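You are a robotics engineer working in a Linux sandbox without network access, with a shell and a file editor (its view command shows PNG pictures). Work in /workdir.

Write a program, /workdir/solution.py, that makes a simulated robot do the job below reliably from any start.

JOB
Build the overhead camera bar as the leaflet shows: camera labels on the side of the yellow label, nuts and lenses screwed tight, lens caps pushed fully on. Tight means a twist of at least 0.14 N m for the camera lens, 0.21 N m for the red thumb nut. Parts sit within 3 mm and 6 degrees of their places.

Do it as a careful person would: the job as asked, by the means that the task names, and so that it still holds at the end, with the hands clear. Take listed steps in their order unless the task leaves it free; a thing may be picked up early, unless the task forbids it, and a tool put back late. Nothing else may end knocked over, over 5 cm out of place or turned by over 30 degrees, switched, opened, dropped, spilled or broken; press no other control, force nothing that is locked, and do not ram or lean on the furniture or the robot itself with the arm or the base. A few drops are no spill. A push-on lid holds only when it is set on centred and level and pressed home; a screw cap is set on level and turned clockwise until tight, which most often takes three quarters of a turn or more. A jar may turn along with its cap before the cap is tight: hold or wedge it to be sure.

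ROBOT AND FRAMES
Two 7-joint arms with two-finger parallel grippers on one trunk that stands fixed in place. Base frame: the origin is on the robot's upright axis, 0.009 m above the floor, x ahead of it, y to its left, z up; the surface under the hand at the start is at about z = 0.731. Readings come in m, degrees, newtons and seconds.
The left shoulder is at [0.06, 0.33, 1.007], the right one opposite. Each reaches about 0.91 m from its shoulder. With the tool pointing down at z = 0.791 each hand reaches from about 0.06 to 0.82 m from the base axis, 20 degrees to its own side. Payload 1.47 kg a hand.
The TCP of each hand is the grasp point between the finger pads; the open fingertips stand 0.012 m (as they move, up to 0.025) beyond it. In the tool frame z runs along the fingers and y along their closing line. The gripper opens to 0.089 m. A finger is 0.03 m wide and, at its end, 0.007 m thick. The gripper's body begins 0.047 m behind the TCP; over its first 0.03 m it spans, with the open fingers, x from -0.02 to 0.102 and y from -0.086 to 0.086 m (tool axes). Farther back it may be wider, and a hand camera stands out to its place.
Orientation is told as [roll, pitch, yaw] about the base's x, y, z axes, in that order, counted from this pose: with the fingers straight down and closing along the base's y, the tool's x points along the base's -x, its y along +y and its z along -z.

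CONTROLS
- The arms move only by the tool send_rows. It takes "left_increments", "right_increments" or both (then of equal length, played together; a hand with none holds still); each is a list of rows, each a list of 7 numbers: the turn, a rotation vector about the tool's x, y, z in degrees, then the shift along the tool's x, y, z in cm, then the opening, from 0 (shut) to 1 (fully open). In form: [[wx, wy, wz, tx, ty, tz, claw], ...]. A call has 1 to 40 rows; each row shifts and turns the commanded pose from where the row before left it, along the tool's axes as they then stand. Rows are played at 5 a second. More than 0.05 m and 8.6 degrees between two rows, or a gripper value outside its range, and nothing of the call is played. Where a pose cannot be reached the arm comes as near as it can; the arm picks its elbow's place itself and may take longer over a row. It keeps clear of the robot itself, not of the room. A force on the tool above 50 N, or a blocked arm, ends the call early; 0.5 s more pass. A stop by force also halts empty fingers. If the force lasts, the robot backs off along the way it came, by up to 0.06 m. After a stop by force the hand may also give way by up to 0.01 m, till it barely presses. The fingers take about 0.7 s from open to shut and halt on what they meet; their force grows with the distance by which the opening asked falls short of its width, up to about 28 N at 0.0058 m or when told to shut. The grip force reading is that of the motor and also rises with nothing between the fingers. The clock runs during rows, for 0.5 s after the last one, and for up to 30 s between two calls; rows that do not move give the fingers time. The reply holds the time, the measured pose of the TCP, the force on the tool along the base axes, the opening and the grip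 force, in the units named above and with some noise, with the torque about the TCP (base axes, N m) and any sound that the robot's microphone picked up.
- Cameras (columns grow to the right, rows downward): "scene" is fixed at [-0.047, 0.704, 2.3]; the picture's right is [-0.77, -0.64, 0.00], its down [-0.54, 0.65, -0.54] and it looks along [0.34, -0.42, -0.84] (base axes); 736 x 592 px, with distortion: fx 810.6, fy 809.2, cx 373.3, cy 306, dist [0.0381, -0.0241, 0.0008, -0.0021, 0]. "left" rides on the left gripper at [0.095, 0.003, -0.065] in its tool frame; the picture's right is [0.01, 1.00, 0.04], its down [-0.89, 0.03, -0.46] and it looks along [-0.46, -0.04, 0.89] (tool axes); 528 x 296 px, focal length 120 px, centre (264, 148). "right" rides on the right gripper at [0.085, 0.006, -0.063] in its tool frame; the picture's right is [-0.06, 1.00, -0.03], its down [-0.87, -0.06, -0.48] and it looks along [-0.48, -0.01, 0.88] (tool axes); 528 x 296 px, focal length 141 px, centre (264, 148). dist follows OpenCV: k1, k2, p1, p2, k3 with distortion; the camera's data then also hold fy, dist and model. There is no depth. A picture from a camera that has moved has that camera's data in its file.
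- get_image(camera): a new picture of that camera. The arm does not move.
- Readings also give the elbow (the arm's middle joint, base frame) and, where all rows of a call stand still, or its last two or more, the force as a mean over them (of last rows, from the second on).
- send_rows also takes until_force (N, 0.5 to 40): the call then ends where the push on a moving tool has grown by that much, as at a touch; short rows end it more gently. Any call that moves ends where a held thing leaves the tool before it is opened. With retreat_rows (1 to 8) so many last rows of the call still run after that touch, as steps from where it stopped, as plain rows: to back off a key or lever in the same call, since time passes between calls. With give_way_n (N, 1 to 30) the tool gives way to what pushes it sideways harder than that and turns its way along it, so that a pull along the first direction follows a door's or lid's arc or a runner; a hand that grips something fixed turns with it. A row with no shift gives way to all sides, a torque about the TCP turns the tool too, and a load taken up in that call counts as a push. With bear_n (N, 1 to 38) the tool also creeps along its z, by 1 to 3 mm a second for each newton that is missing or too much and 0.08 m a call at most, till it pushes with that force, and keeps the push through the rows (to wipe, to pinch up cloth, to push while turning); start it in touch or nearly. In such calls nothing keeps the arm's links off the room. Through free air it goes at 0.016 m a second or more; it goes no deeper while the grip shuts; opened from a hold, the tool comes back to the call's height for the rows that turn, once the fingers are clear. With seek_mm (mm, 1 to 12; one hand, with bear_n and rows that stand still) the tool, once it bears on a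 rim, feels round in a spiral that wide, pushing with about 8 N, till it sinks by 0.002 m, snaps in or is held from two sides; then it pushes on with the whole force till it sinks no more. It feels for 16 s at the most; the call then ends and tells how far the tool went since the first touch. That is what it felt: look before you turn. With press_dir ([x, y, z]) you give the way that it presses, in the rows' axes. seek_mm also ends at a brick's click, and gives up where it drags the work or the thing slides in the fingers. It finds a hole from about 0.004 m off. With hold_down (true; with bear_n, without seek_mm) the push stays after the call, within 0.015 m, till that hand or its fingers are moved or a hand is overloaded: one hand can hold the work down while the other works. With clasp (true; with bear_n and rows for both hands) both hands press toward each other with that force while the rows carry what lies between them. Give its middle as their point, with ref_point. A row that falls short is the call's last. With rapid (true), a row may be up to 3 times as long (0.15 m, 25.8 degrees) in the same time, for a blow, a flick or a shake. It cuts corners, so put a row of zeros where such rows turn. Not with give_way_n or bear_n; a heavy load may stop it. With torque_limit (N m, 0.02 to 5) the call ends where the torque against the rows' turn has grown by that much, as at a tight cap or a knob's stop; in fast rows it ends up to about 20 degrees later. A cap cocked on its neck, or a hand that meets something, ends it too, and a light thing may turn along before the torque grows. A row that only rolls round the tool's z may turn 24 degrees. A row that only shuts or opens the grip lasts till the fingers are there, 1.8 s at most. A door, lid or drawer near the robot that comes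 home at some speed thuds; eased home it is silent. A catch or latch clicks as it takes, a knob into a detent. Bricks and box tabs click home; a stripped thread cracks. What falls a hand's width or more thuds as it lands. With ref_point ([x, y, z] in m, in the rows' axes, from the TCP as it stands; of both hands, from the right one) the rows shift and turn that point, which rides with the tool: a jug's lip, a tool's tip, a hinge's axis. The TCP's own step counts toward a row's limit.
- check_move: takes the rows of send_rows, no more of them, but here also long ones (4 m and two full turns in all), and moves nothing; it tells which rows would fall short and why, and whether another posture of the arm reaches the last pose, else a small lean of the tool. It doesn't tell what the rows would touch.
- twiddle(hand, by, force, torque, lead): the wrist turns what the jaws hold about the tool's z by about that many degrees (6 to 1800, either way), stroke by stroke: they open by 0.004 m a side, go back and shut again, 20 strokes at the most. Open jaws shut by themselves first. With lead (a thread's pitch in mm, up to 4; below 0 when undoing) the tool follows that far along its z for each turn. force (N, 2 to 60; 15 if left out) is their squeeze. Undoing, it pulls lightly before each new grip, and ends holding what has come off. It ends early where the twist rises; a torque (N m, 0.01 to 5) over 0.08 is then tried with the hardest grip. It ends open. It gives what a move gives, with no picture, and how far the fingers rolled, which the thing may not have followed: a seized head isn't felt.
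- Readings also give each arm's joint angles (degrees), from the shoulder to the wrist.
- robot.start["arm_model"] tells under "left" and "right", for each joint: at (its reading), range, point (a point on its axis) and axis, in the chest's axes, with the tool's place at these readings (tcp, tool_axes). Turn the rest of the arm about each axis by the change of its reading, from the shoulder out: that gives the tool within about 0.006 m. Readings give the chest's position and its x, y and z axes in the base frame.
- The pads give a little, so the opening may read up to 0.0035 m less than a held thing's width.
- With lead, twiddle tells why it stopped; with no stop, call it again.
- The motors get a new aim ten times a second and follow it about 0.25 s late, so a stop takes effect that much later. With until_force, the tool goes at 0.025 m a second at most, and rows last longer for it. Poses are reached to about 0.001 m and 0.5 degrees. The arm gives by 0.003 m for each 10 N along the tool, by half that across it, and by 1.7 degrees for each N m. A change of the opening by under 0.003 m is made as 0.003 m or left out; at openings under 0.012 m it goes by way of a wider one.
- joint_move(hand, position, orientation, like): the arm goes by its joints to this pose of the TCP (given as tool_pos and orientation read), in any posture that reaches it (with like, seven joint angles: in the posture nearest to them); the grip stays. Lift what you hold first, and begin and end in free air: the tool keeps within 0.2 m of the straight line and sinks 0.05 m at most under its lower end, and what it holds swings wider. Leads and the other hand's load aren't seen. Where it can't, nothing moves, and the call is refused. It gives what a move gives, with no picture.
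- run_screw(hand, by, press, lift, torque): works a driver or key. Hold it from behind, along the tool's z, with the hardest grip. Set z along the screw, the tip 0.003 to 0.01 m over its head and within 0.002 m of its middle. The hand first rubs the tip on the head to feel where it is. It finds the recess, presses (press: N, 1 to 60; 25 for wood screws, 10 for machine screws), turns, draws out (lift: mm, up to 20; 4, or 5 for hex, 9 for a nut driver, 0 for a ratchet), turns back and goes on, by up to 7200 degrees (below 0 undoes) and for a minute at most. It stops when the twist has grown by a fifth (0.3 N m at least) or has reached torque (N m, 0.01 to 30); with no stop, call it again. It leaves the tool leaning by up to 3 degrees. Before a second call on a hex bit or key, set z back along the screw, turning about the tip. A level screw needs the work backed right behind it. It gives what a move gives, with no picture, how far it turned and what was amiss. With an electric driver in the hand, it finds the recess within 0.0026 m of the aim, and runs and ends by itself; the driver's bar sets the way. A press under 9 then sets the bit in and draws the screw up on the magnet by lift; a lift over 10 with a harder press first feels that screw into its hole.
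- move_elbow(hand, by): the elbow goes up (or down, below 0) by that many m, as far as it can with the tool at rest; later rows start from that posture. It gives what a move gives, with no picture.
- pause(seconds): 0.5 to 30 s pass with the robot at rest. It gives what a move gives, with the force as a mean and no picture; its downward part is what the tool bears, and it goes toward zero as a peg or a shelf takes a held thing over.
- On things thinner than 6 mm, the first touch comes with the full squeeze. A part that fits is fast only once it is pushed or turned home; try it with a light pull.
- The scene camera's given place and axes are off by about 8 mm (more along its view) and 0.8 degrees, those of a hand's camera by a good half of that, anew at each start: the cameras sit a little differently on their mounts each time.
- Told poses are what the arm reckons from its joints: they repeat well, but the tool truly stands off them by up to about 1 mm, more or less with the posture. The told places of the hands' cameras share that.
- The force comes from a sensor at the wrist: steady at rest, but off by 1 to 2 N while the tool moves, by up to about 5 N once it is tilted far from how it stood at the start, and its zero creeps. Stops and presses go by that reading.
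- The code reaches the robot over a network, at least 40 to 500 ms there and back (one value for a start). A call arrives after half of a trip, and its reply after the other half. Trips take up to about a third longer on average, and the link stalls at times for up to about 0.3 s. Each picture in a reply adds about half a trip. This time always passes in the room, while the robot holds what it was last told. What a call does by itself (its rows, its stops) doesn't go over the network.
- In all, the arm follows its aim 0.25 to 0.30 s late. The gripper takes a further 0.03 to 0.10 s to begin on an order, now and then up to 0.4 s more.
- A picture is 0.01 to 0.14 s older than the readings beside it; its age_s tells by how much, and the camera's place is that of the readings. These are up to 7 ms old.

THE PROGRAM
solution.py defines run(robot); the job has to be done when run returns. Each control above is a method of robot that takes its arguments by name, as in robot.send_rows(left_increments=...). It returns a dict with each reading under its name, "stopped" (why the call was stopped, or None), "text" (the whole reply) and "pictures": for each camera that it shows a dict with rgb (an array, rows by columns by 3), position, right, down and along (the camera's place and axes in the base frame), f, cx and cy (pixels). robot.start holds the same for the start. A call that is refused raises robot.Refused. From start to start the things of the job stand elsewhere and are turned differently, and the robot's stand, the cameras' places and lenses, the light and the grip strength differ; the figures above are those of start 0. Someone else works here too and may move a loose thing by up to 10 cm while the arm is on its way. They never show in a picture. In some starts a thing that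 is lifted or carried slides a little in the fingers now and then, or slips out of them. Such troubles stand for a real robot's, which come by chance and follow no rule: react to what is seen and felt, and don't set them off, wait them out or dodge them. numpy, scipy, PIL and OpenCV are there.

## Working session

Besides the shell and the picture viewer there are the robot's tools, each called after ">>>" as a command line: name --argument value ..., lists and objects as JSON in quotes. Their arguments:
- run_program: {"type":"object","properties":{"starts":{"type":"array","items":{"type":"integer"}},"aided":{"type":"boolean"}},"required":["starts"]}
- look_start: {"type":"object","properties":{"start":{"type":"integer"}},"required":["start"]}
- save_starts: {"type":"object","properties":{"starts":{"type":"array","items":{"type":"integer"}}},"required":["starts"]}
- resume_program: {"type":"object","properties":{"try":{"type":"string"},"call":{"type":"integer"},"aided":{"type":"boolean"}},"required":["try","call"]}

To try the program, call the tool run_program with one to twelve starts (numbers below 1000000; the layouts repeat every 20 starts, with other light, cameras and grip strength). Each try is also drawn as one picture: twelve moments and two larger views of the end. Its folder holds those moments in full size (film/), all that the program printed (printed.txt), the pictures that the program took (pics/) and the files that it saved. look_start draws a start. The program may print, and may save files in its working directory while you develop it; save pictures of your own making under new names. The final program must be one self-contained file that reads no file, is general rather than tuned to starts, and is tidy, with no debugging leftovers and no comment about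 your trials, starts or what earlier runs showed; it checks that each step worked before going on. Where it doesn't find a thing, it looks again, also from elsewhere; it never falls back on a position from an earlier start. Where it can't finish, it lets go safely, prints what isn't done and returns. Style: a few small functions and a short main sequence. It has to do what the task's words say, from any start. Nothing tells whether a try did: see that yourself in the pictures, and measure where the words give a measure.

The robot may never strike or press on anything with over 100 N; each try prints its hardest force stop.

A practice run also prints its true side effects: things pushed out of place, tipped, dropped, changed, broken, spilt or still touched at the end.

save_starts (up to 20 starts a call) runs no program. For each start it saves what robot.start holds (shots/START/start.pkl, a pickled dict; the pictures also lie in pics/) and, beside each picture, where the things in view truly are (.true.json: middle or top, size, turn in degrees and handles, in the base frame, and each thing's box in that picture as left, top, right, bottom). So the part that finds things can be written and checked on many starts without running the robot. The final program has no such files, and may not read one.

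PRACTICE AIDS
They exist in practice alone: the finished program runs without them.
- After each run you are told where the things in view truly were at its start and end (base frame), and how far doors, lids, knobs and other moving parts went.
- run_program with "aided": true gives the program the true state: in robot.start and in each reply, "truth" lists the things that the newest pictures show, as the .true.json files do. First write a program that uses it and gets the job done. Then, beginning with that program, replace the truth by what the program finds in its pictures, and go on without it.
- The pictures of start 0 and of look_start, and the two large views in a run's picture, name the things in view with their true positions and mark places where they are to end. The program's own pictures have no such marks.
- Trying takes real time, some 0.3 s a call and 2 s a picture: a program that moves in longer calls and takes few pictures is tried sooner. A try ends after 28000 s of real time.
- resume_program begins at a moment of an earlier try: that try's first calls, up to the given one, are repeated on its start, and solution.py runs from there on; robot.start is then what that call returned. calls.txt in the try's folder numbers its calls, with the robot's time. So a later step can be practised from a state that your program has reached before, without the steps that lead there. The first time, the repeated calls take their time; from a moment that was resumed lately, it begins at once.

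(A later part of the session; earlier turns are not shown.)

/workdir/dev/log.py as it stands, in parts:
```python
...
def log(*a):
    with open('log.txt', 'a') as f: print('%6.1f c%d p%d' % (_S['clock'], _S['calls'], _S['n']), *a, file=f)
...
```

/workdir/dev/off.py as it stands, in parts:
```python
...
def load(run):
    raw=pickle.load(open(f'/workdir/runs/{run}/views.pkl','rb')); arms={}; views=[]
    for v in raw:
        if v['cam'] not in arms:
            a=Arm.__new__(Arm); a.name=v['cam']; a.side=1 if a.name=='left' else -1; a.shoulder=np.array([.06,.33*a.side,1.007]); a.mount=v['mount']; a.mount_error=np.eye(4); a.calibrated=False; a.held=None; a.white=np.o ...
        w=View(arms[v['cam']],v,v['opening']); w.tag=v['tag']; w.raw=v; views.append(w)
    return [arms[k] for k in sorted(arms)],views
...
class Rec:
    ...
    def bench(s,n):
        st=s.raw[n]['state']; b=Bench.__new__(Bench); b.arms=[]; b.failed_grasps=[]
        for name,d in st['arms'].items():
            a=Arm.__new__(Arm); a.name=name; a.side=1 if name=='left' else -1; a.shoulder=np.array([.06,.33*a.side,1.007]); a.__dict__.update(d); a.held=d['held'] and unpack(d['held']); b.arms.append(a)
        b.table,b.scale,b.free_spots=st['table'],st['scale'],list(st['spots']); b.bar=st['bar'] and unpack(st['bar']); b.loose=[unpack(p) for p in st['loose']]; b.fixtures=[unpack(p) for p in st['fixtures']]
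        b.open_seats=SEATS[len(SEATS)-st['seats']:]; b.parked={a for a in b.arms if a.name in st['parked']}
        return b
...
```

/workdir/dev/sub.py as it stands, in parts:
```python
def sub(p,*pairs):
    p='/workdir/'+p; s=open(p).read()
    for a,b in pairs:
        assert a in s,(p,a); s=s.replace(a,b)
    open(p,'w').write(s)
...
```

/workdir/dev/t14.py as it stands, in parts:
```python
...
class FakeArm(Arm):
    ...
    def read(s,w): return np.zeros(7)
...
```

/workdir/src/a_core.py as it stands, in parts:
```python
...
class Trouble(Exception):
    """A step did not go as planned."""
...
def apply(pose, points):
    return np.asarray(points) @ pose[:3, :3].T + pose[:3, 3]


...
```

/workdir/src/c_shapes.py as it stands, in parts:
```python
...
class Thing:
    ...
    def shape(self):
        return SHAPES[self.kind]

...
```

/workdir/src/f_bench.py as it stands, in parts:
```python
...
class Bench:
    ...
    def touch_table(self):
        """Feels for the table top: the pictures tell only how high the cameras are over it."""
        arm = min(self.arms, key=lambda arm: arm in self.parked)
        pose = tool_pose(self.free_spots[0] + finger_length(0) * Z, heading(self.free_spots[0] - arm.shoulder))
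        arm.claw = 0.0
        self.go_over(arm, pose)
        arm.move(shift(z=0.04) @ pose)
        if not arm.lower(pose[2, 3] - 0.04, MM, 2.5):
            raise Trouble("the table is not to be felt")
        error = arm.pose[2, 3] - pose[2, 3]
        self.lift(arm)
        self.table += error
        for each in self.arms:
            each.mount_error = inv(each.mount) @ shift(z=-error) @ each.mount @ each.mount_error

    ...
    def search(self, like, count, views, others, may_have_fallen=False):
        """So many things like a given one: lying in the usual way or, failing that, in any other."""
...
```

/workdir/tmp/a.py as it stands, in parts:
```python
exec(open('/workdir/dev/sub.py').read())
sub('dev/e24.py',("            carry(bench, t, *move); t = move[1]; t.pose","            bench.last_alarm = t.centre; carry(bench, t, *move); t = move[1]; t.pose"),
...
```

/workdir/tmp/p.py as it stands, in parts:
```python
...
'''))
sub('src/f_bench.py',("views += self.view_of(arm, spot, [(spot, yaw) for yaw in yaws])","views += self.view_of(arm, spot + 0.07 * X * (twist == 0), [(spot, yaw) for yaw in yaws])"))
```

View /workdir/tmp/m.png

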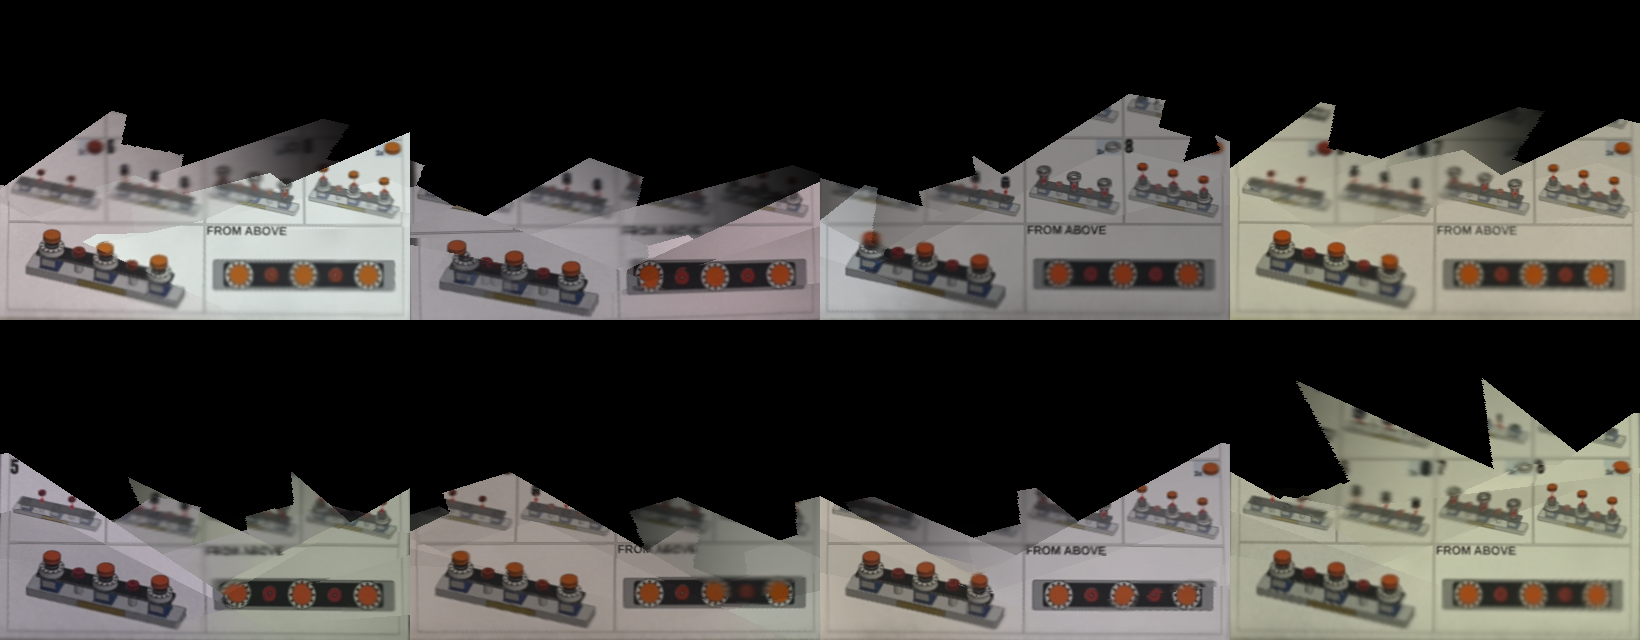

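```bash
cd /workdir && ls runs/028_start140/pics | head -4; cat > tmp/q.py <<'E'
exec(open('/workdir/dev/off.py').read())
import re,json,os
ims=[]
for run in sorted(d for d in os.listdir('/workdir/runs') if d[:3] in ('027','028')):
    r=Rec(run); n=int(re.search(r'p(\d+) survey',open(r.dir+'/log.txt').read()).group(1))
    b=r.bench(n+1); L=b.fixtures[0]
    g=np.mgrid[.32:.1:-.001,.205:-.205:-.001,0:1][...,0].transpose(1,2,0); P=apply(L.frame,g)
    f=glob.glob(r.dir+'/pics/*scene.png')[0]; c=json.load(open(f[:-4]+'.json')); im=cv2.imread(f)
    loc=(P-c['position'])@np.array([c['right'],c['down'],c['along']]).T
    px,_=cv2.projectPoints(loc.reshape(-1,3),np.zeros(3),np.zeros(3),np.array([[c['f'],0,c['cx']],[0,c.get('fy',c['f']),c['cy']],[0,0,1.]]),np.array(c.get('dist',[0]*5),float))
    o=cv2.remap(im,np.float32(px.reshape(P.shape[:2]+(2,))),None,cv2.INTER_CUBIC); ims.append(np.uint8(np.clip(o/np.median(o,axis=(0,1))*215,0,255)))
im=np.vstack([np.hstack(ims[k:k+4]) for k in range(0,24,4)]); cv2.imwrite('/workdir/tmp/m.png',im)
E
python3 tmp/q.py
```

```text
000_left.json
000_left.png
000_right.json
000_right.png
```

View /workdir/tmp/m.png

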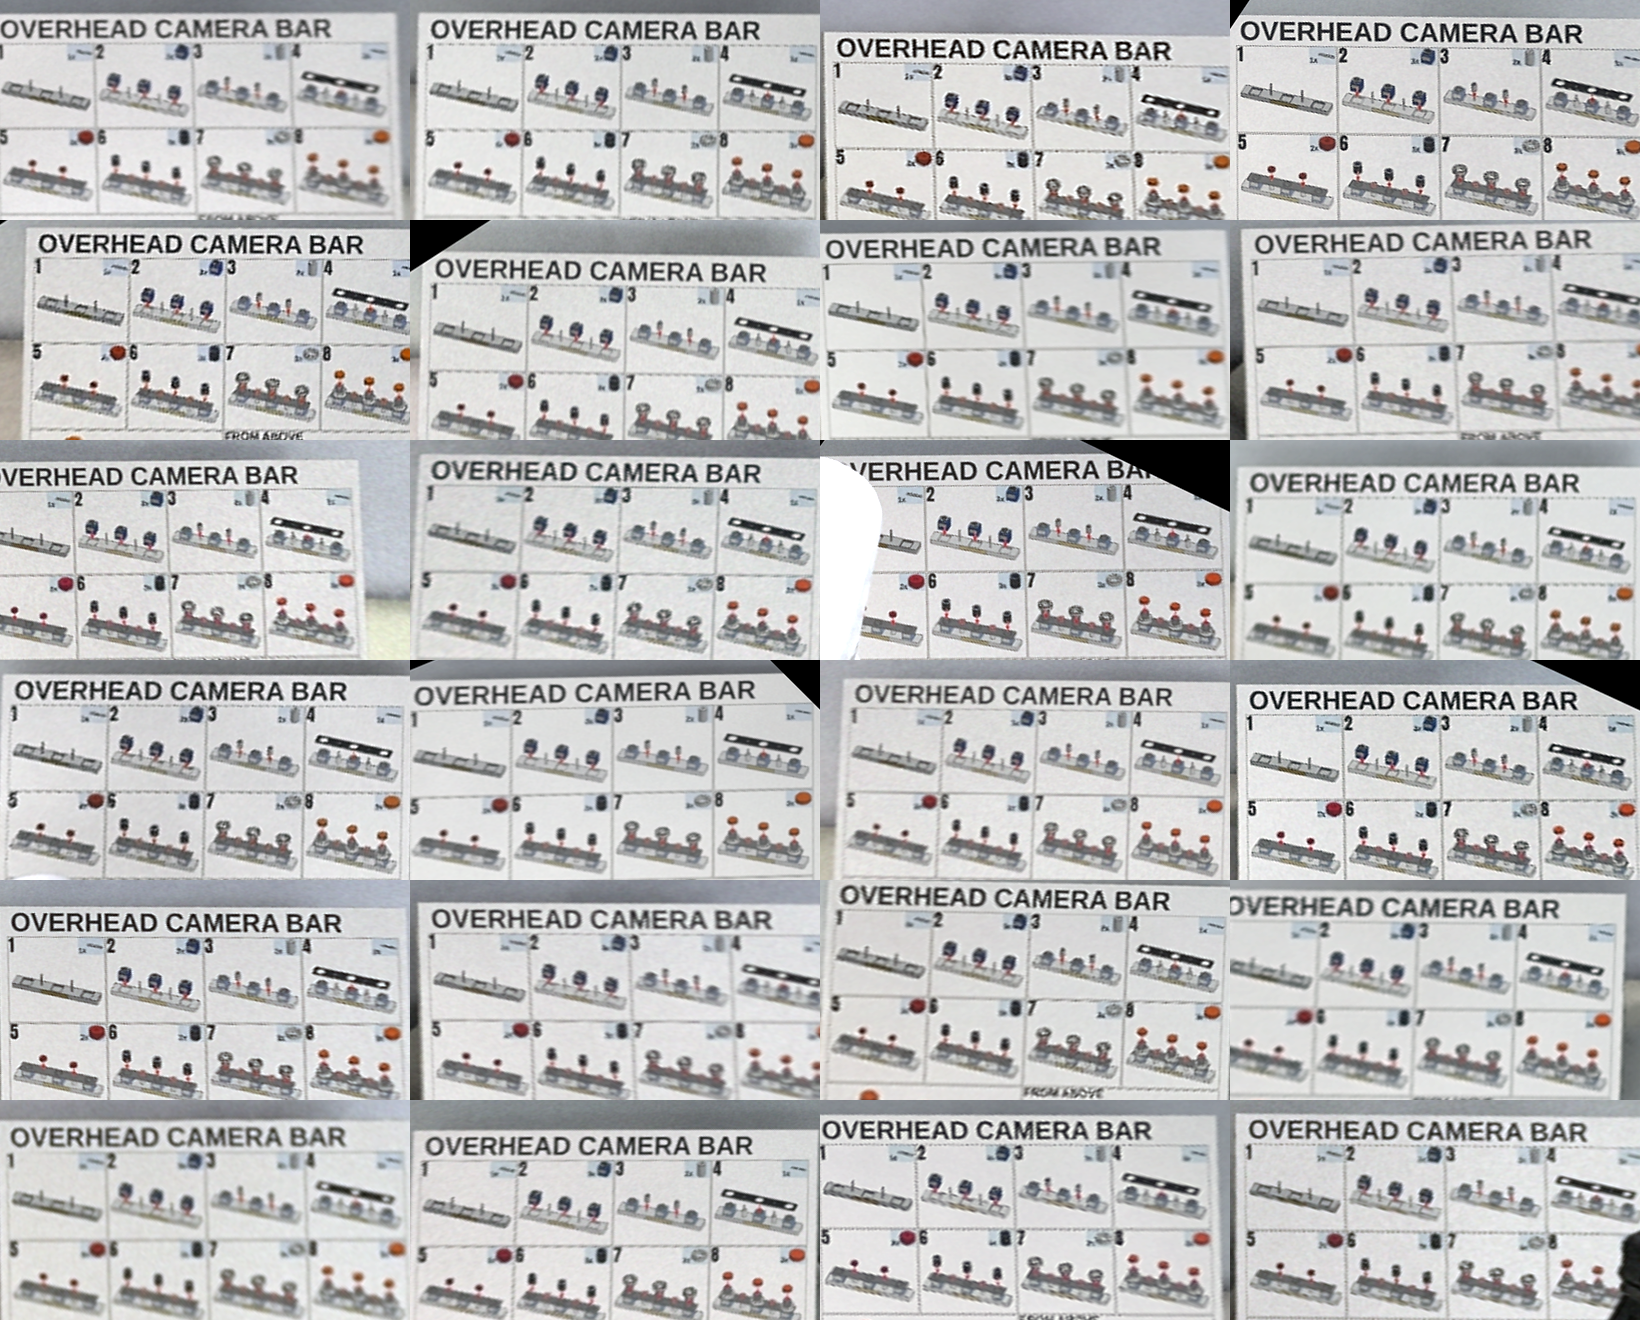

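```bash
cd /workdir && python3 - <<'E'
exec(open('/workdir/dev/sub.py').read())
sub('src/f_bench.py',
('''        arm = min(self.arms, key=lambda arm: arm in self.parked)
''','''        if not self.free_spots:
            raise Trouble("no bare table is to be seen")
        arm = min(self.arms, key=lambda arm: arm in self.parked)
'''))
E
rm -rf tmp/src_039; cp -r src tmp/src_039; ./build.sh src/z_main.py dev/log.py; python3 dev/t15.py 3 | cut -c1-200; df -h /workdir | tail -1
```

```text
1608 solution.py
3 5s sim 771 cam l0|cam l0|cam l0|spa l0|spa l15 r0|pla r0|len l-30t l0|len l-35t l0|len l-35t l0|rin l0|rin r0|rin r0|cap l0|cap r0|cap r0
/dev/vda        252G  7.3G   74G   9% /
```

>>> run_program --starts '[300,301,302,303,304,305,306,307,308,309,313,319]' --aided true

```text
start 300: the program ran to its end; ended at 3259 s after 964 calls; force stops 0; side effects: none; picture: runs/039_start300/film.png
truly, at the start (base frame, m): camera bar middle [0.483, -0.139, 0.767], turned -47.0 degrees; clamp plate middle [0.718, -0.028, 0.745], turned 123.0 degrees; blue camera middle [0.493, 0.353, 0.753], turned 156.0 degrees; ring light middle [0.641, -0.576, 0.738], turned 108.0 degrees; orange lens cap middle [0.747, -0.241, 0.737], turned 141.0 degrees; blue camera middle [0.708, 0.361, 0.753], turned 6.0 degrees; ring light middle [0.884, -0.375, 0.738], turned 58.0 degrees; orange lens cap middle [0.504, -0.359, 0.737], turned 88.0 degrees; blue camera middle [0.633, 0.177, 0.753], turned -108.0 degrees; ring light middle [0.61, -0.454, 0.738], turned 115.0 degrees; orange lens cap middle [0.685, -0.362, 0.737], turned -21.0 degrees; bar spacer middle [0.549, 0.187, 0.746], turned -91.0 degrees; bar spacer middle [0.524, 0.035, 0.746], turned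 35.0 degrees; camera lens middle [0.601, 0.315, 0.747], turned 166.0 degrees; camera lens middle [0.76, 0.23, 0.747], turned -99.0 degrees; camera lens middle [0.595, 0.257, 0.747], turned 130.0 degrees
truly, at the end (base frame, m): camera bar middle [0.479, -0.14, 0.767], turned -48.0 degrees; clamp plate middle [0.478, -0.14, 0.784], turned 132.0 degrees; blue camera middle [0.479, -0.14, 0.767], turned -48.0 degrees; ring light middle [0.479, -0.141, 0.793], turned 95.0 degrees; orange lens cap middle [0.478, -0.14, 0.822], turned 162.0 degrees; blue camera middle [0.563, -0.233, 0.767], turned -47.0 degrees; ring light middle [0.563, -0.233, 0.793], turned -33.0 degrees; orange lens cap middle [0.394, -0.047, 0.822], turned 130.0 degrees; blue camera middle [0.394, -0.047, 0.767], turned -48.0 degrees; ring light middle [0.395, -0.047, 0.793], turned 86.0 degrees; orange lens cap middle [0.562, -0.233, 0.822], turned -6.0 degrees; bar spacer middle [0.521, -0.187, 0.766], turned -120.0 degrees; bar spacer middle [0.436, -0.094, 0.766], turned 10.0 degrees; camera lens middle [0.563, -0.233, 0.805], turned -58.0 degrees; camera lens middle [0.479, -0.14, 0.805], turned -59.0 degrees; camera lens middle [0.394, -0.047, 0.805], turned -22.0 degrees
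the camera has moved; trying again
the nut does not come tight; trying again
end clock 3259.1 real 3489 cpu 125

start 301: the program ran to its end; ended at 2678 s after 940 calls; force stops 0; side effects: none; picture: runs/039_start301/film.png
truly, at the start (base frame, m): camera bar middle [0.463, 0.062, 0.779], turned 90.0 degrees; clamp plate middle [0.729, 0.068, 0.758], turned 94.0 degrees; blue camera middle [0.44, 0.324, 0.766], turned 168.0 degrees; ring light middle [0.648, 0.073, 0.751], turned 110.0 degrees; orange lens cap middle [0.758, -0.18, 0.75], turned 61.0 degrees; blue camera middle [0.507, 0.277, 0.766], turned -117.0 degrees; ring light middle [0.775, 0.131, 0.751], turned 94.0 degrees; orange lens cap middle [0.549, -0.268, 0.75], turned -147.0 degrees; blue camera middle [0.606, 0.134, 0.766], turned 108.0 degrees; ring light middle [0.602, -0.458, 0.751], turned -33.0 degrees; orange lens cap middle [0.654, -0.03, 0.75], turned -118.0 degrees; bar spacer middle [0.654, 0.296, 0.759], turned -53.0 degrees; bar spacer middle [0.583, 0.187, 0.759], turned -65.0 degrees; camera lens middle [0.588, 0.342, 0.76], turned 108.0 degrees; camera lens middle [0.67, 0.407, 0.76], turned -50.0 degrees; camera lens middle [0.547, 0.4, 0.76], turned -14.0 degrees
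truly, at the end (base frame, m): camera bar middle [0.464, 0.062, 0.779], turned 90.0 degrees; clamp plate middle [0.464, 0.062, 0.795], turned 90.0 degrees; blue camera middle [0.464, 0.182, 0.779], turned 90.0 degrees; ring light middle [0.464, -0.058, 0.804], turned 44.0 degrees; orange lens cap middle [0.464, 0.182, 0.832], turned -141.0 degrees; ring light middle [0.464, 0.063, 0.804], turned -11.0 degrees; orange lens cap middle [0.463, 0.063, 0.832], turned -99.0 degrees; blue camera middle [0.463, -0.058, 0.779], turned 90.0 degrees; ring light middle [0.464, 0.183, 0.804], turned 77.0 degrees; orange lens cap middle [0.463, -0.057, 0.832], turned -126.0 degrees; camera lens middle [0.463, -0.058, 0.816], turned -56.0 degrees; camera lens middle [0.464, 0.182, 0.816], turned -11.0 degrees; camera lens middle [0.464, 0.062, 0.816], turned 148.0 degrees; red thumb nut middle [0.463, 0.002, 0.806], turned 60.0 degrees; red thumb nut middle [0.464, 0.122, 0.806], turned -159.0 degrees
stopped in row 8 (left hand): the held thing left the tool; the commanded pose is now the measured one; trying again
stopped in row 6 (right hand): the held thing left the tool; the commanded pose is now the measured one; trying again
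end clock 2678.1 real 2659 cpu 163

start 302: the program ran to its end; ended at 2414 s after 904 calls; force stops 0; side effects: none; picture: runs/039_start302/film.png
truly, at the start (base frame, m): camera bar middle [0.612, 0.075, 0.772], turned -90.0 degrees; clamp plate middle [0.691, 0.07, 0.749], turned 92.0 degrees; blue camera middle [0.764, 0.278, 0.758], turned 102.0 degrees; ring light middle [0.594, -0.154, 0.742], turned 15.0 degrees; orange lens cap middle [0.709, -0.319, 0.741], turned -43.0 degrees; blue camera middle [0.597, 0.543, 0.758], turned 84.0 degrees; ring light middle [0.449, -0.12, 0.742], turned 63.0 degrees; orange lens cap middle [0.52, -0.313, 0.741], turned 32.0 degrees; blue camera middle [0.504, 0.365, 0.758], turned -88.0 degrees; ring light middle [0.615, -0.259, 0.742], turned 146.0 degrees; orange lens cap middle [0.732, -0.175, 0.741], turned -17.0 degrees; bar spacer middle [0.684, 0.431, 0.751], turned 116.0 degrees; bar spacer middle [0.72, 0.372, 0.751], turned -72.0 degrees; camera lens middle [0.587, 0.384, 0.752], turned -64.0 degrees; camera lens middle [0.468, 0.159, 0.752], turned -141.0 degrees; camera lens middle [0.411, 0.333, 0.752], turned 169.0 degrees
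truly, at the end (base frame, m): camera bar middle [0.611, 0.076, 0.772], turned -90.0 degrees; clamp plate middle [0.612, 0.076, 0.79], turned 90.0 degrees; blue camera middle [0.612, 0.206, 0.772], turned -90.0 degrees; ring light middle [0.613, 0.205, 0.8], turned -26.0 degrees; orange lens cap middle [0.61, -0.053, 0.83], turned -21.0 degrees; blue camera middle [0.61, -0.054, 0.772], turned -90.0 degrees; ring light middle [0.611, 0.075, 0.8], turned 22.0 degrees; orange lens cap middle [0.611, 0.075, 0.83], turned 66.0 degrees; blue camera middle [0.611, 0.075, 0.772], turned -91.0 degrees; ring light middle [0.611, -0.054, 0.8], turned -127.0 degrees; orange lens cap middle [0.612, 0.205, 0.83], turned 32.0 degrees; camera lens middle [0.611, 0.075, 0.812], turned 76.0 degrees; camera lens middle [0.612, 0.206, 0.812], turned 21.0 degrees; camera lens middle [0.61, -0.054, 0.812], turned 83.0 degrees; red thumb nut middle [0.612, 0.14, 0.801], turned -150.0 degrees; red thumb nut middle [0.611, 0.011, 0.801], turned -129.0 degrees
end clock 2414.2 real 2605 cpu 118

start 303: the program ran to its end; ended at 2353 s after 841 calls; force stops 0; side effects: none; picture: runs/039_start303/film.png
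truly, at the start (base frame, m): camera bar middle [0.44, -0.018, 0.769], turned 49.0 degrees; clamp plate middle [0.644, 0.008, 0.75], turned -99.0 degrees; blue camera middle [0.495, 0.314, 0.756], turned 58.0 degrees; ring light middle [0.716, -0.402, 0.741], turned 136.0 degrees; orange lens cap middle [0.41, -0.278, 0.741], turned -5.0 degrees; blue camera middle [0.729, 0.408, 0.756], turned -36.0 degrees; ring light middle [0.53, -0.273, 0.741], turned 73.0 degrees; orange lens cap middle [0.637, -0.479, 0.741], turned 171.0 degrees; blue camera middle [0.587, 0.299, 0.756], turned -141.0 degrees; ring light middle [0.433, -0.168, 0.741], turned 158.0 degrees; orange lens cap middle [0.512, -0.187, 0.741], turned -75.0 degrees; bar spacer middle [0.771, 0.283, 0.749], turned -38.0 degrees; bar spacer middle [0.582, 0.18, 0.749], turned 64.0 degrees; camera lens middle [0.378, 0.331, 0.75], turned -69.0 degrees; camera lens middle [0.479, 0.426, 0.75], turned -54.0 degrees; camera lens middle [0.583, 0.224, 0.75], turned -147.0 degrees
truly, at the end (base frame, m): camera bar middle [0.439, -0.018, 0.769], turned 49.0 degrees; clamp plate middle [0.439, -0.018, 0.785], turned -131.0 degrees; blue camera middle [0.361, -0.108, 0.769], turned 49.0 degrees; ring light middle [0.516, 0.073, 0.794], turned -170.0 degrees; orange lens cap middle [0.438, -0.017, 0.822], turned 17.0 degrees; blue camera middle [0.516, 0.073, 0.769], turned 50.0 degrees; ring light middle [0.439, -0.018, 0.794], turned 121.0 degrees; orange lens cap middle [0.516, 0.072, 0.822], turned -139.0 degrees; blue camera middle [0.438, -0.018, 0.769], turned 49.0 degrees; ring light middle [0.361, -0.109, 0.794], turned 95.0 degrees; orange lens cap middle [0.36, -0.108, 0.822], turned -90.0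 degrees; camera lens middle [0.438, -0.018, 0.806], turned 76.0 degrees; camera lens middle [0.516, 0.073, 0.806], turned 90.0 degrees; camera lens middle [0.361, -0.108, 0.806], turned 76.0 degrees; red thumb nut middle [0.4, -0.063, 0.796], turned -146.0 degrees; red thumb nut middle [0.477, 0.027, 0.796], turned 79.0 degrees
end clock 2352.9 real 2515 cpu 111

start 304: the program ran to its end; ended at 2538 s after 884 calls; force stops 0; side effects: none; picture: runs/039_start304/film.png
truly, at the start (base frame, m): camera bar middle [0.56, 0.039, 0.785], turned -82.0 degrees; clamp plate middle [0.659, 0.014, 0.764], turned 87.0 degrees; blue camera middle [0.74, 0.08, 0.771], turned -85.0 degrees; ring light middle [0.482, -0.088, 0.756], turned 145.0 degrees; orange lens cap middle [0.464, -0.376, 0.755], turned 130.0 degrees; blue camera middle [0.64, 0.252, 0.771], turned -65.0 degrees; ring light middle [0.534, -0.287, 0.756], turned -32.0 degrees; orange lens cap middle [0.568, -0.403, 0.755], turned 12.0 degrees; blue camera middle [0.516, 0.326, 0.771], turned -36.0 degrees; ring light middle [0.605, -0.264, 0.756], turned -135.0 degrees; orange lens cap middle [0.424, -0.197, 0.755], turned -59.0 degrees; bar spacer middle [0.701, 0.389, 0.764], turned 159.0 degrees; bar spacer middle [0.774, -0.015, 0.764], turned -123.0 degrees; camera lens middle [0.446, 0.132, 0.765], turned 150.0 degrees; camera lens middle [0.83, 0.361, 0.765], turned 91.0 degrees; camera lens middle [0.54, 0.466, 0.765], turned 64.0 degrees
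truly, at the end (base frame, m): camera bar middle [0.56, 0.04, 0.785], turned -82.0 degrees; clamp plate middle [0.56, 0.04, 0.802], turned 98.0 degrees; blue camera middle [0.559, 0.039, 0.785], turned -82.0 degrees; ring light middle [0.543, 0.164, 0.811], turned 96.0 degrees; orange lens cap middle [0.559, 0.039, 0.841], turned 167.0 degrees; blue camera middle [0.542, 0.164, 0.785], turned -82.0 degrees; ring light middle [0.577, -0.085, 0.811], turned 60.0 degrees; orange lens cap middle [0.576, -0.085, 0.841], turned 54.0 degrees; blue camera middle [0.577, -0.085, 0.785], turned -82.0 degrees; ring light middle [0.56, 0.039, 0.811], turned -37.0 degrees; orange lens cap middle [0.542, 0.163, 0.841], turned -12.0 degrees; bar spacer middle [0.552, 0.102, 0.784], turned -88.0 degrees; camera lens middle [0.543, 0.164, 0.823], turned -77.0 degrees; camera lens middle [0.56, 0.039, 0.823], turned 69.0 degrees; camera lens middle [0.577, -0.085, 0.823], turned 75.0 degrees; red thumb nut middle [0.551, 0.102, 0.813], turned -47.0 degrees
end clock 2537.9 real 2524 cpu 132

start 305: the program ran to its end; ended at 2336 s after 882 calls; force stops 0; side effects: none; picture: runs/039_start305/film.png
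truly, at the start (base frame, m): camera bar middle [0.487, 0.059, 0.769], turned 127.0 degrees; clamp plate middle [0.669, 0.054, 0.75], turned 83.0 degrees; blue camera middle [0.89, 0.223, 0.756], turned -154.0 degrees; ring light middle [0.76, -0.163, 0.742], turned -1.0 degrees; orange lens cap middle [0.668, -0.503, 0.741], turned -171.0 degrees; blue camera middle [0.704, 0.294, 0.756], turned 60.0 degrees; ring light middle [0.712, -0.353, 0.742], turned -65.0 degrees; orange lens cap middle [0.648, -0.175, 0.741], turned -165.0 degrees; blue camera middle [0.445, 0.272, 0.756], turned -27.0 degrees; ring light middle [0.587, -0.423, 0.742], turned -68.0 degrees; orange lens cap middle [0.508, -0.163, 0.741], turned 68.0 degrees; bar spacer middle [0.619, 0.326, 0.749], turned 170.0 degrees; bar spacer middle [0.61, 0.376, 0.749], turned 119.0 degrees; camera lens middle [0.64, 0.481, 0.75], turned -17.0 degrees; camera lens middle [0.754, 0.042, 0.75], turned 150.0 degrees; camera lens middle [0.722, 0.392, 0.75], turned -67.0 degrees
truly, at the end (base frame, m): camera bar middle [0.486, 0.059, 0.769], turned 127.0 degrees; clamp plate middle [0.486, 0.058, 0.784], turned 127.0 degrees; blue camera middle [0.415, 0.152, 0.769], turned 128.0 degrees; ring light middle [0.558, -0.034, 0.793], turned -157.0 degrees; orange lens cap middle [0.414, 0.152, 0.821], turned -111.0 degrees; blue camera middle [0.486, 0.059, 0.769], turned 128.0 degrees; ring light middle [0.486, 0.058, 0.793], turned 58.0 degrees; orange lens cap middle [0.486, 0.059, 0.821], turned -142.0 degrees; blue camera middle [0.557, -0.035, 0.769], turned 127.0 degrees; ring light middle [0.415, 0.152, 0.793], turned 67.0 degrees; orange lens cap middle [0.557, -0.035, 0.821], turned 74.0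 degrees; bar spacer middle [0.522, 0.012, 0.768], turned 180.0 degrees; bar spacer middle [0.45, 0.105, 0.768], turned 80.0 degrees; camera lens middle [0.415, 0.152, 0.805], turned -91.0 degrees; camera lens middle [0.557, -0.035, 0.805], turned -151.0 degrees; camera lens middle [0.486, 0.059, 0.805], turned -170.0 degrees
end clock 2336.1 real 2401 cpu 106

start 306: the program ran to its end; ended at 2881 s after 986 calls; force stops 0; side effects: none; picture: runs/039_start306/film.png
truly, at the start (base frame, m): camera bar middle [0.5, -0.163, 0.769], turned 10.0 degrees; clamp plate middle [0.716, -0.098, 0.749], turned -87.0 degrees; blue camera middle [0.617, 0.177, 0.756], turned 24.0 degrees; ring light middle [0.532, -0.003, 0.742], turned -1.0 degrees; orange lens cap middle [0.908, -0.317, 0.741], turned 8.0 degrees; blue camera middle [0.765, 0.225, 0.756], turned -112.0 degrees; ring light middle [0.776, -0.419, 0.742], turned -166.0 degrees; orange lens cap middle [0.667, -0.284, 0.741], turned -30.0 degrees; blue camera middle [0.764, 0.303, 0.756], turned 107.0 degrees; ring light middle [0.572, -0.516, 0.742], turned -35.0 degrees; orange lens cap middle [0.514, -0.282, 0.741], turned 139.0 degrees; bar spacer middle [0.515, 0.161, 0.749], turned -2.0 degrees; bar spacer middle [0.659, -0.009, 0.749], turned 38.0 degrees; camera lens middle [0.468, 0.285, 0.75], turned 121.0 degrees; camera lens middle [0.672, 0.088, 0.75], turned -53.0 degrees; camera lens middle [0.707, 0.294, 0.75], turned -97.0 degrees
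truly, at the end (base frame, m): camera bar middle [0.5, -0.163, 0.769], turned 10.0 degrees; clamp plate middle [0.5, -0.163, 0.784], turned -170.0 degrees; blue camera middle [0.384, -0.183, 0.769], turned 10.0 degrees; ring light middle [0.385, -0.183, 0.793], turned -26.0 degrees; orange lens cap middle [0.614, -0.142, 0.821], turned 99.0 degrees; blue camera middle [0.5, -0.163, 0.769], turned 10.0 degrees; ring light middle [0.615, -0.142, 0.793], turned 142.0 degrees; orange lens cap middle [0.499, -0.162, 0.821], turned -15.0 degrees; blue camera middle [0.614, -0.142, 0.769], turned 10.0 degrees; ring light middle [0.5, -0.162, 0.793], turned -8.0 degrees; orange lens cap middle [0.384, -0.183, 0.821], turned 158.0 degrees; bar spacer middle [0.557, -0.152, 0.768], turned -30.0 degrees; bar spacer middle [0.442, -0.173, 0.768], turned 55.0 degrees; camera lens middle [0.5, -0.163, 0.805], turned 166.0 degrees; camera lens middle [0.384, -0.183, 0.805], turned -158.0 degrees; camera lens middle [0.614, -0.142, 0.805], turned 176.0 degrees
the camera has moved; trying again
stopped in row 6 (right hand): the held thing left the tool; the commanded pose is now the measured one; trying again
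end clock 2880.6 real 2954 cpu 166

start 307: the program ran to its end; ended at 3210 s after 1079 calls; force stops 0; side effects: none; picture: runs/039_start307/film.png
truly, at the start (base frame, m): camera bar middle [0.624, -0.288, 0.768], turned -102.0 degrees; clamp plate middle [0.704, -0.271, 0.749], turned 78.0 degrees; blue camera middle [0.745, -0.031, 0.755], turned 176.0 degrees; ring light middle [0.447, -0.422, 0.741], turned 75.0 degrees; orange lens cap middle [0.553, -0.482, 0.74], turned 17.0 degrees; blue camera middle [0.704, 0.146, 0.755], turned 88.0 degrees; ring light middle [0.479, -0.694, 0.741], turned 146.0 degrees; orange lens cap middle [0.587, -0.732, 0.74], turned -99.0 degrees; blue camera middle [0.757, 0.078, 0.755], turned -101.0 degrees; ring light middle [0.786, -0.306, 0.741], turned -163.0 degrees; orange lens cap middle [0.75, -0.426, 0.74], turned 73.0 degrees; bar spacer middle [0.822, -0.18, 0.748], turned -175.0 degrees; bar spacer middle [0.628, 0.185, 0.748], turned 166.0 degrees; camera lens middle [0.642, -0.008, 0.749], turned 78.0 degrees; camera lens middle [0.513, 0.117, 0.749], turned -177.0 degrees; camera lens middle [0.513, -0.078, 0.749], turned 158.0 degrees
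truly, at the end (base frame, m): camera bar middle [0.623, -0.29, 0.768], turned -102.0 degrees; clamp plate middle [0.623, -0.291, 0.783], turned 78.0 degrees; blue camera middle [0.646, -0.175, 0.768], turned -102.0 degrees; ring light middle [0.623, -0.29, 0.792], turned 170.0 degrees; orange lens cap middle [0.622, -0.29, 0.82], turned 117.0 degrees; blue camera middle [0.599, -0.405, 0.768], turned -101.0 degrees; ring light middle [0.599, -0.405, 0.792], turned 96.0 degrees; orange lens cap middle [0.598, -0.405, 0.82], turned -73.0 degrees; blue camera middle [0.623, -0.29, 0.768], turned -102.0 degrees; ring light middle [0.647, -0.176, 0.792], turned 9.0 degrees; orange lens cap middle [0.646, -0.176, 0.82], turned 43.0 degrees; camera lens middle [0.623, -0.29, 0.804], turned -4.0 degrees; camera lens middle [0.599, -0.405, 0.804], turned 38.0 degrees; camera lens middle [0.646, -0.176, 0.804], turned -82.0 degrees; red thumb nut middle [0.611, -0.348, 0.794], turned 169.0 degrees; red thumb nut middle [0.635, -0.233, 0.794], turned 36.0 degrees
the camera has moved; trying again
stopped in row 4 (left hand): the held thing left the tool; the commanded pose is now the measured one; trying again
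stopped in row 9 (left hand): the held thing left the tool; the commanded pose is now the measured one; trying again
stopped in row 6 (right hand): the held thing left the tool; the commanded pose is now the measured one; trying again
stopped in row 18 (right hand): the held thing left the tool; the commanded pose is now the measured one; trying again
end clock 3210.0 real 3012 cpu 210

start 308: the program ran to its end; ended at 2609 s after 909 calls; force stops 0; side effects: none; picture: runs/039_start308/film.png
truly, at the start (base frame, m): camera bar middle [0.585, -0.169, 0.784], turned -113.0 degrees; clamp plate middle [0.683, -0.232, 0.761], turned -103.0 degrees; blue camera middle [0.759, -0.008, 0.77], turned 153.0 degrees; ring light middle [0.761, -0.514, 0.754], turned -63.0 degrees; orange lens cap middle [0.746, -0.372, 0.753], turned -100.0 degrees; blue camera middle [0.486, -0.071, 0.77], turned -97.0 degrees; ring light middle [0.39, -0.411, 0.754], turned -17.0 degrees; orange lens cap middle [0.558, -0.651, 0.753], turned 15.0 degrees; blue camera middle [0.696, 0.268, 0.77], turned -46.0 degrees; ring light middle [0.629, -0.523, 0.754], turned 128.0 degrees; orange lens cap middle [0.68, -0.587, 0.753], turned 160.0 degrees; bar spacer middle [0.611, 0.251, 0.762], turned -135.0 degrees; bar spacer middle [0.741, 0.062, 0.762], turned -24.0 degrees; camera lens middle [0.684, 0.09, 0.763], turned 169.0 degrees; camera lens middle [0.421, 0.19, 0.763], turned -29.0 degrees; camera lens middle [0.746, 0.148, 0.763], turned 43.0 degrees
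truly, at the end (base frame, m): camera bar middle [0.585, -0.17, 0.784], turned -113.0 degrees; clamp plate middle [0.585, -0.17, 0.802], turned -113.0 degrees; blue camera middle [0.636, -0.046, 0.785], turned -113.0 degrees; ring light middle [0.534, -0.293, 0.813], turned -102.0 degrees; orange lens cap middle [0.636, -0.046, 0.844], turned -30.0 degrees; blue camera middle [0.584, -0.17, 0.785], turned -113.0 degrees; ring light middle [0.637, -0.047, 0.813], turned 65.0 degrees; orange lens cap middle [0.533, -0.293, 0.844], turned 46.0 degrees; blue camera middle [0.533, -0.293, 0.785], turned -112.0 degrees; ring light middle [0.585, -0.17, 0.813], turned -148.0 degrees; orange lens cap middle [0.584, -0.17, 0.844], turned -150.0 degrees; camera lens middle [0.636, -0.046, 0.826], turned 141.0 degrees; camera lens middle [0.533, -0.293, 0.826], turned 46.0 degrees; camera lens middle [0.584, -0.17, 0.826], turned 121.0 degrees; red thumb nut middle [0.559, -0.232, 0.814], turned 24.0 degrees; red thumb nut middle [0.611, -0.108, 0.814], turned -152.0 degrees
end clock 2609.2 real 2680 cpu 113

start 309: the program ran to its end; ended at 2297 s after 879 calls; force stops 0; side effects: none; picture: runs/039_start309/film.png
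truly, at the start (base frame, m): camera bar middle [0.633, -0.123, 0.778], turned -86.0 degrees; clamp plate middle [0.786, -0.112, 0.758], turned 80.0 degrees; blue camera middle [0.495, -0.062, 0.765], turned 35.0 degrees; ring light middle [0.513, -0.293, 0.751], turned 17.0 degrees; orange lens cap middle [0.491, -0.152, 0.75], turned -70.0 degrees; blue camera middle [0.607, 0.161, 0.765], turned -41.0 degrees; ring light middle [0.569, -0.342, 0.751], turned -173.0 degrees; orange lens cap middle [0.493, -0.353, 0.75], turned -76.0 degrees; blue camera middle [0.808, 0.257, 0.765], turned 29.0 degrees; ring light middle [0.563, -0.633, 0.751], turned 3.0 degrees; orange lens cap middle [0.753, -0.47, 0.75], turned 27.0 degrees; bar spacer middle [0.536, 0.091, 0.758], turned -115.0 degrees; bar spacer middle [0.721, 0.031, 0.758], turned 133.0 degrees; camera lens middle [0.673, 0.359, 0.759], turned -68.0 degrees; camera lens middle [0.539, 0.176, 0.759], turned 135.0 degrees; camera lens middle [0.691, 0.145, 0.759], turned 41.0 degrees
truly, at the end (base frame, m): camera bar middle [0.633, -0.122, 0.778], turned -86.0 degrees; clamp plate middle [0.633, -0.122, 0.794], turned 94.0 degrees; blue camera middle [0.625, -0.003, 0.779], turned -86.0 degrees; ring light middle [0.625, -0.003, 0.804], turned -170.0 degrees; orange lens cap middle [0.624, -0.002, 0.832], turned -56.0 degrees; blue camera middle [0.633, -0.123, 0.779], turned -86.0 degrees; ring light middle [0.633, -0.123, 0.804], turned -80.0 degrees; orange lens cap middle [0.632, -0.123, 0.832], turned -59.0 degrees; blue camera middle [0.641, -0.242, 0.779], turned -86.0 degrees; ring light middle [0.641, -0.242, 0.804], turned -48.0 degrees; orange lens cap middle [0.64, -0.242, 0.832], turned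 173.0 degrees; camera lens middle [0.641, -0.242, 0.815], turned -140.0 degrees; camera lens middle [0.633, -0.123, 0.815], turned -135.0 degrees; camera lens middle [0.625, -0.003, 0.815], turned -118.0 degrees; red thumb nut middle [0.637, -0.182, 0.805], turned -94.0 degrees; red thumb nut middle [0.629, -0.063, 0.805], turned 152.0 degrees
end clock 2297.3 real 2406 cpu 111

start 313: the program ran to its end; ended at 2643 s after 948 calls; force stops 0; side effects: none; picture: runs/039_start313/film.png
truly, at the start (base frame, m): camera bar middle [0.612, -0.053, 0.782], turned -101.0 degrees; clamp plate middle [0.742, -0.001, 0.76], turned 91.0 degrees; blue camera middle [0.553, 0.269, 0.768], turned -146.0 degrees; ring light middle [0.5, -0.132, 0.753], turned -44.0 degrees; orange lens cap middle [0.578, -0.34, 0.752], turned -15.0 degrees; blue camera middle [0.4, 0.103, 0.768], turned 39.0 degrees; ring light middle [0.896, -0.33, 0.753], turned 162.0 degrees; orange lens cap middle [0.383, -0.29, 0.752], turned -63.0 degrees; blue camera middle [0.527, 0.194, 0.768], turned 102.0 degrees; ring light middle [0.73, -0.365, 0.753], turned -47.0 degrees; orange lens cap middle [0.512, -0.223, 0.752], turned 167.0 degrees; bar spacer middle [0.687, -0.053, 0.761], turned 51.0 degrees; bar spacer middle [0.815, 0.076, 0.761], turned -17.0 degrees; camera lens middle [0.436, -0.054, 0.762], turned -131.0 degrees; camera lens middle [0.528, -0.016, 0.762], turned -63.0 degrees; camera lens middle [0.52, 0.126, 0.762], turned 157.0 degrees
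truly, at the end (base frame, m): camera bar middle [0.612, -0.053, 0.782], turned -101.0 degrees; clamp plate middle [0.612, -0.053, 0.799], turned 79.0 degrees; blue camera middle [0.588, -0.176, 0.782], turned -101.0 degrees; ring light middle [0.636, 0.07, 0.808], turned -81.0 degrees; orange lens cap middle [0.611, -0.053, 0.837], turned 11.0 degrees; blue camera middle [0.612, -0.053, 0.782], turned -101.0 degrees; ring light middle [0.588, -0.176, 0.808], turned -53.0 degrees; orange lens cap middle [0.587, -0.176, 0.837], turned -47.0 degrees; blue camera middle [0.635, 0.07, 0.782], turned -101.0 degrees; ring light middle [0.612, -0.053, 0.808], turned 30.0 degrees; orange lens cap middle [0.635, 0.07, 0.837], turned 45.0 degrees; camera lens middle [0.588, -0.176, 0.82], turned 89.0 degrees; camera lens middle [0.612, -0.053, 0.82], turned 87.0 degrees; camera lens middle [0.635, 0.07, 0.82], turned -61.0 degrees; red thumb nut middle [0.6, -0.114, 0.81], turned -134.0 degrees; red thumb nut middle [0.624, 0.009, 0.81], turned -102.0 degrees
stopped in row 5 (left hand): the held thing left the tool; the commanded pose is now the measured one; trying again
the spacer has moved; trying again
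stopped in row 24 (right hand): the held thing left the tool; the commanded pose is now the measured one; trying again
end clock 2642.8 real 2610 cpu 164

start 319: the program ran to its end; ended at 2447 s after 927 calls; force stops 0; side effects: none; picture: runs/039_start319/film.png
truly, at the start (base frame, m): camera bar middle [0.672, -0.144, 0.77], turned 109.0 degrees; clamp plate middle [0.733, -0.017, 0.75], turned -71.0 degrees; blue camera middle [0.585, 0.201, 0.757], turned 107.0 degrees; ring light middle [0.676, -0.546, 0.742], turned 127.0 degrees; orange lens cap middle [0.614, -0.473, 0.741], turned -119.0 degrees; blue camera middle [0.554, -0.072, 0.757], turned -41.0 degrees; ring light middle [0.819, -0.265, 0.742], turned -147.0 degrees; orange lens cap middle [0.509, -0.277, 0.741], turned 161.0 degrees; blue camera middle [0.688, 0.408, 0.757], turned 112.0 degrees; ring light middle [0.647, -0.378, 0.742], turned -180.0 degrees; orange lens cap middle [0.823, -0.575, 0.741], turned 113.0 degrees; bar spacer middle [0.903, 0.233, 0.75], turned -154.0 degrees; bar spacer middle [0.724, 0.202, 0.75], turned 174.0 degrees; camera lens middle [0.487, 0.068, 0.751], turned 158.0 degrees; camera lens middle [0.425, -0.039, 0.751], turned -57.0 degrees; camera lens middle [0.456, 0.265, 0.751], turned -99.0 degrees
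truly, at the end (base frame, m): camera bar middle [0.671, -0.146, 0.77], turned 108.0 degrees; clamp plate middle [0.672, -0.146, 0.787], turned -72.0 degrees; blue camera middle [0.671, -0.146, 0.771], turned 109.0 degrees; ring light middle [0.632, -0.026, 0.797], turned -114.0 degrees; orange lens cap middle [0.671, -0.146, 0.826], turned -93.0 degrees; blue camera middle [0.711, -0.265, 0.771], turned 108.0 degrees; ring light middle [0.711, -0.264, 0.797], turned -162.0 degrees; orange lens cap middle [0.71, -0.265, 0.826], turned 161.0 degrees; blue camera middle [0.631, -0.027, 0.771], turned 109.0 degrees; ring light middle [0.671, -0.146, 0.797], turned 112.0 degrees; orange lens cap middle [0.631, -0.026, 0.826], turned 56.0 degrees; bar spacer middle [0.652, -0.086, 0.77], turned 70.0 degrees; bar spacer middle [0.691, -0.206, 0.77], turned 127.0 degrees; camera lens middle [0.671, -0.146, 0.809], turned 33.0 degrees; camera lens middle [0.711, -0.265, 0.809], turned -14.0 degrees; camera lens middle [0.631, -0.026, 0.809], turned 121.0 degrees
the camera has moved; trying again
end clock 2447.3 real 2502 cpu 131
```

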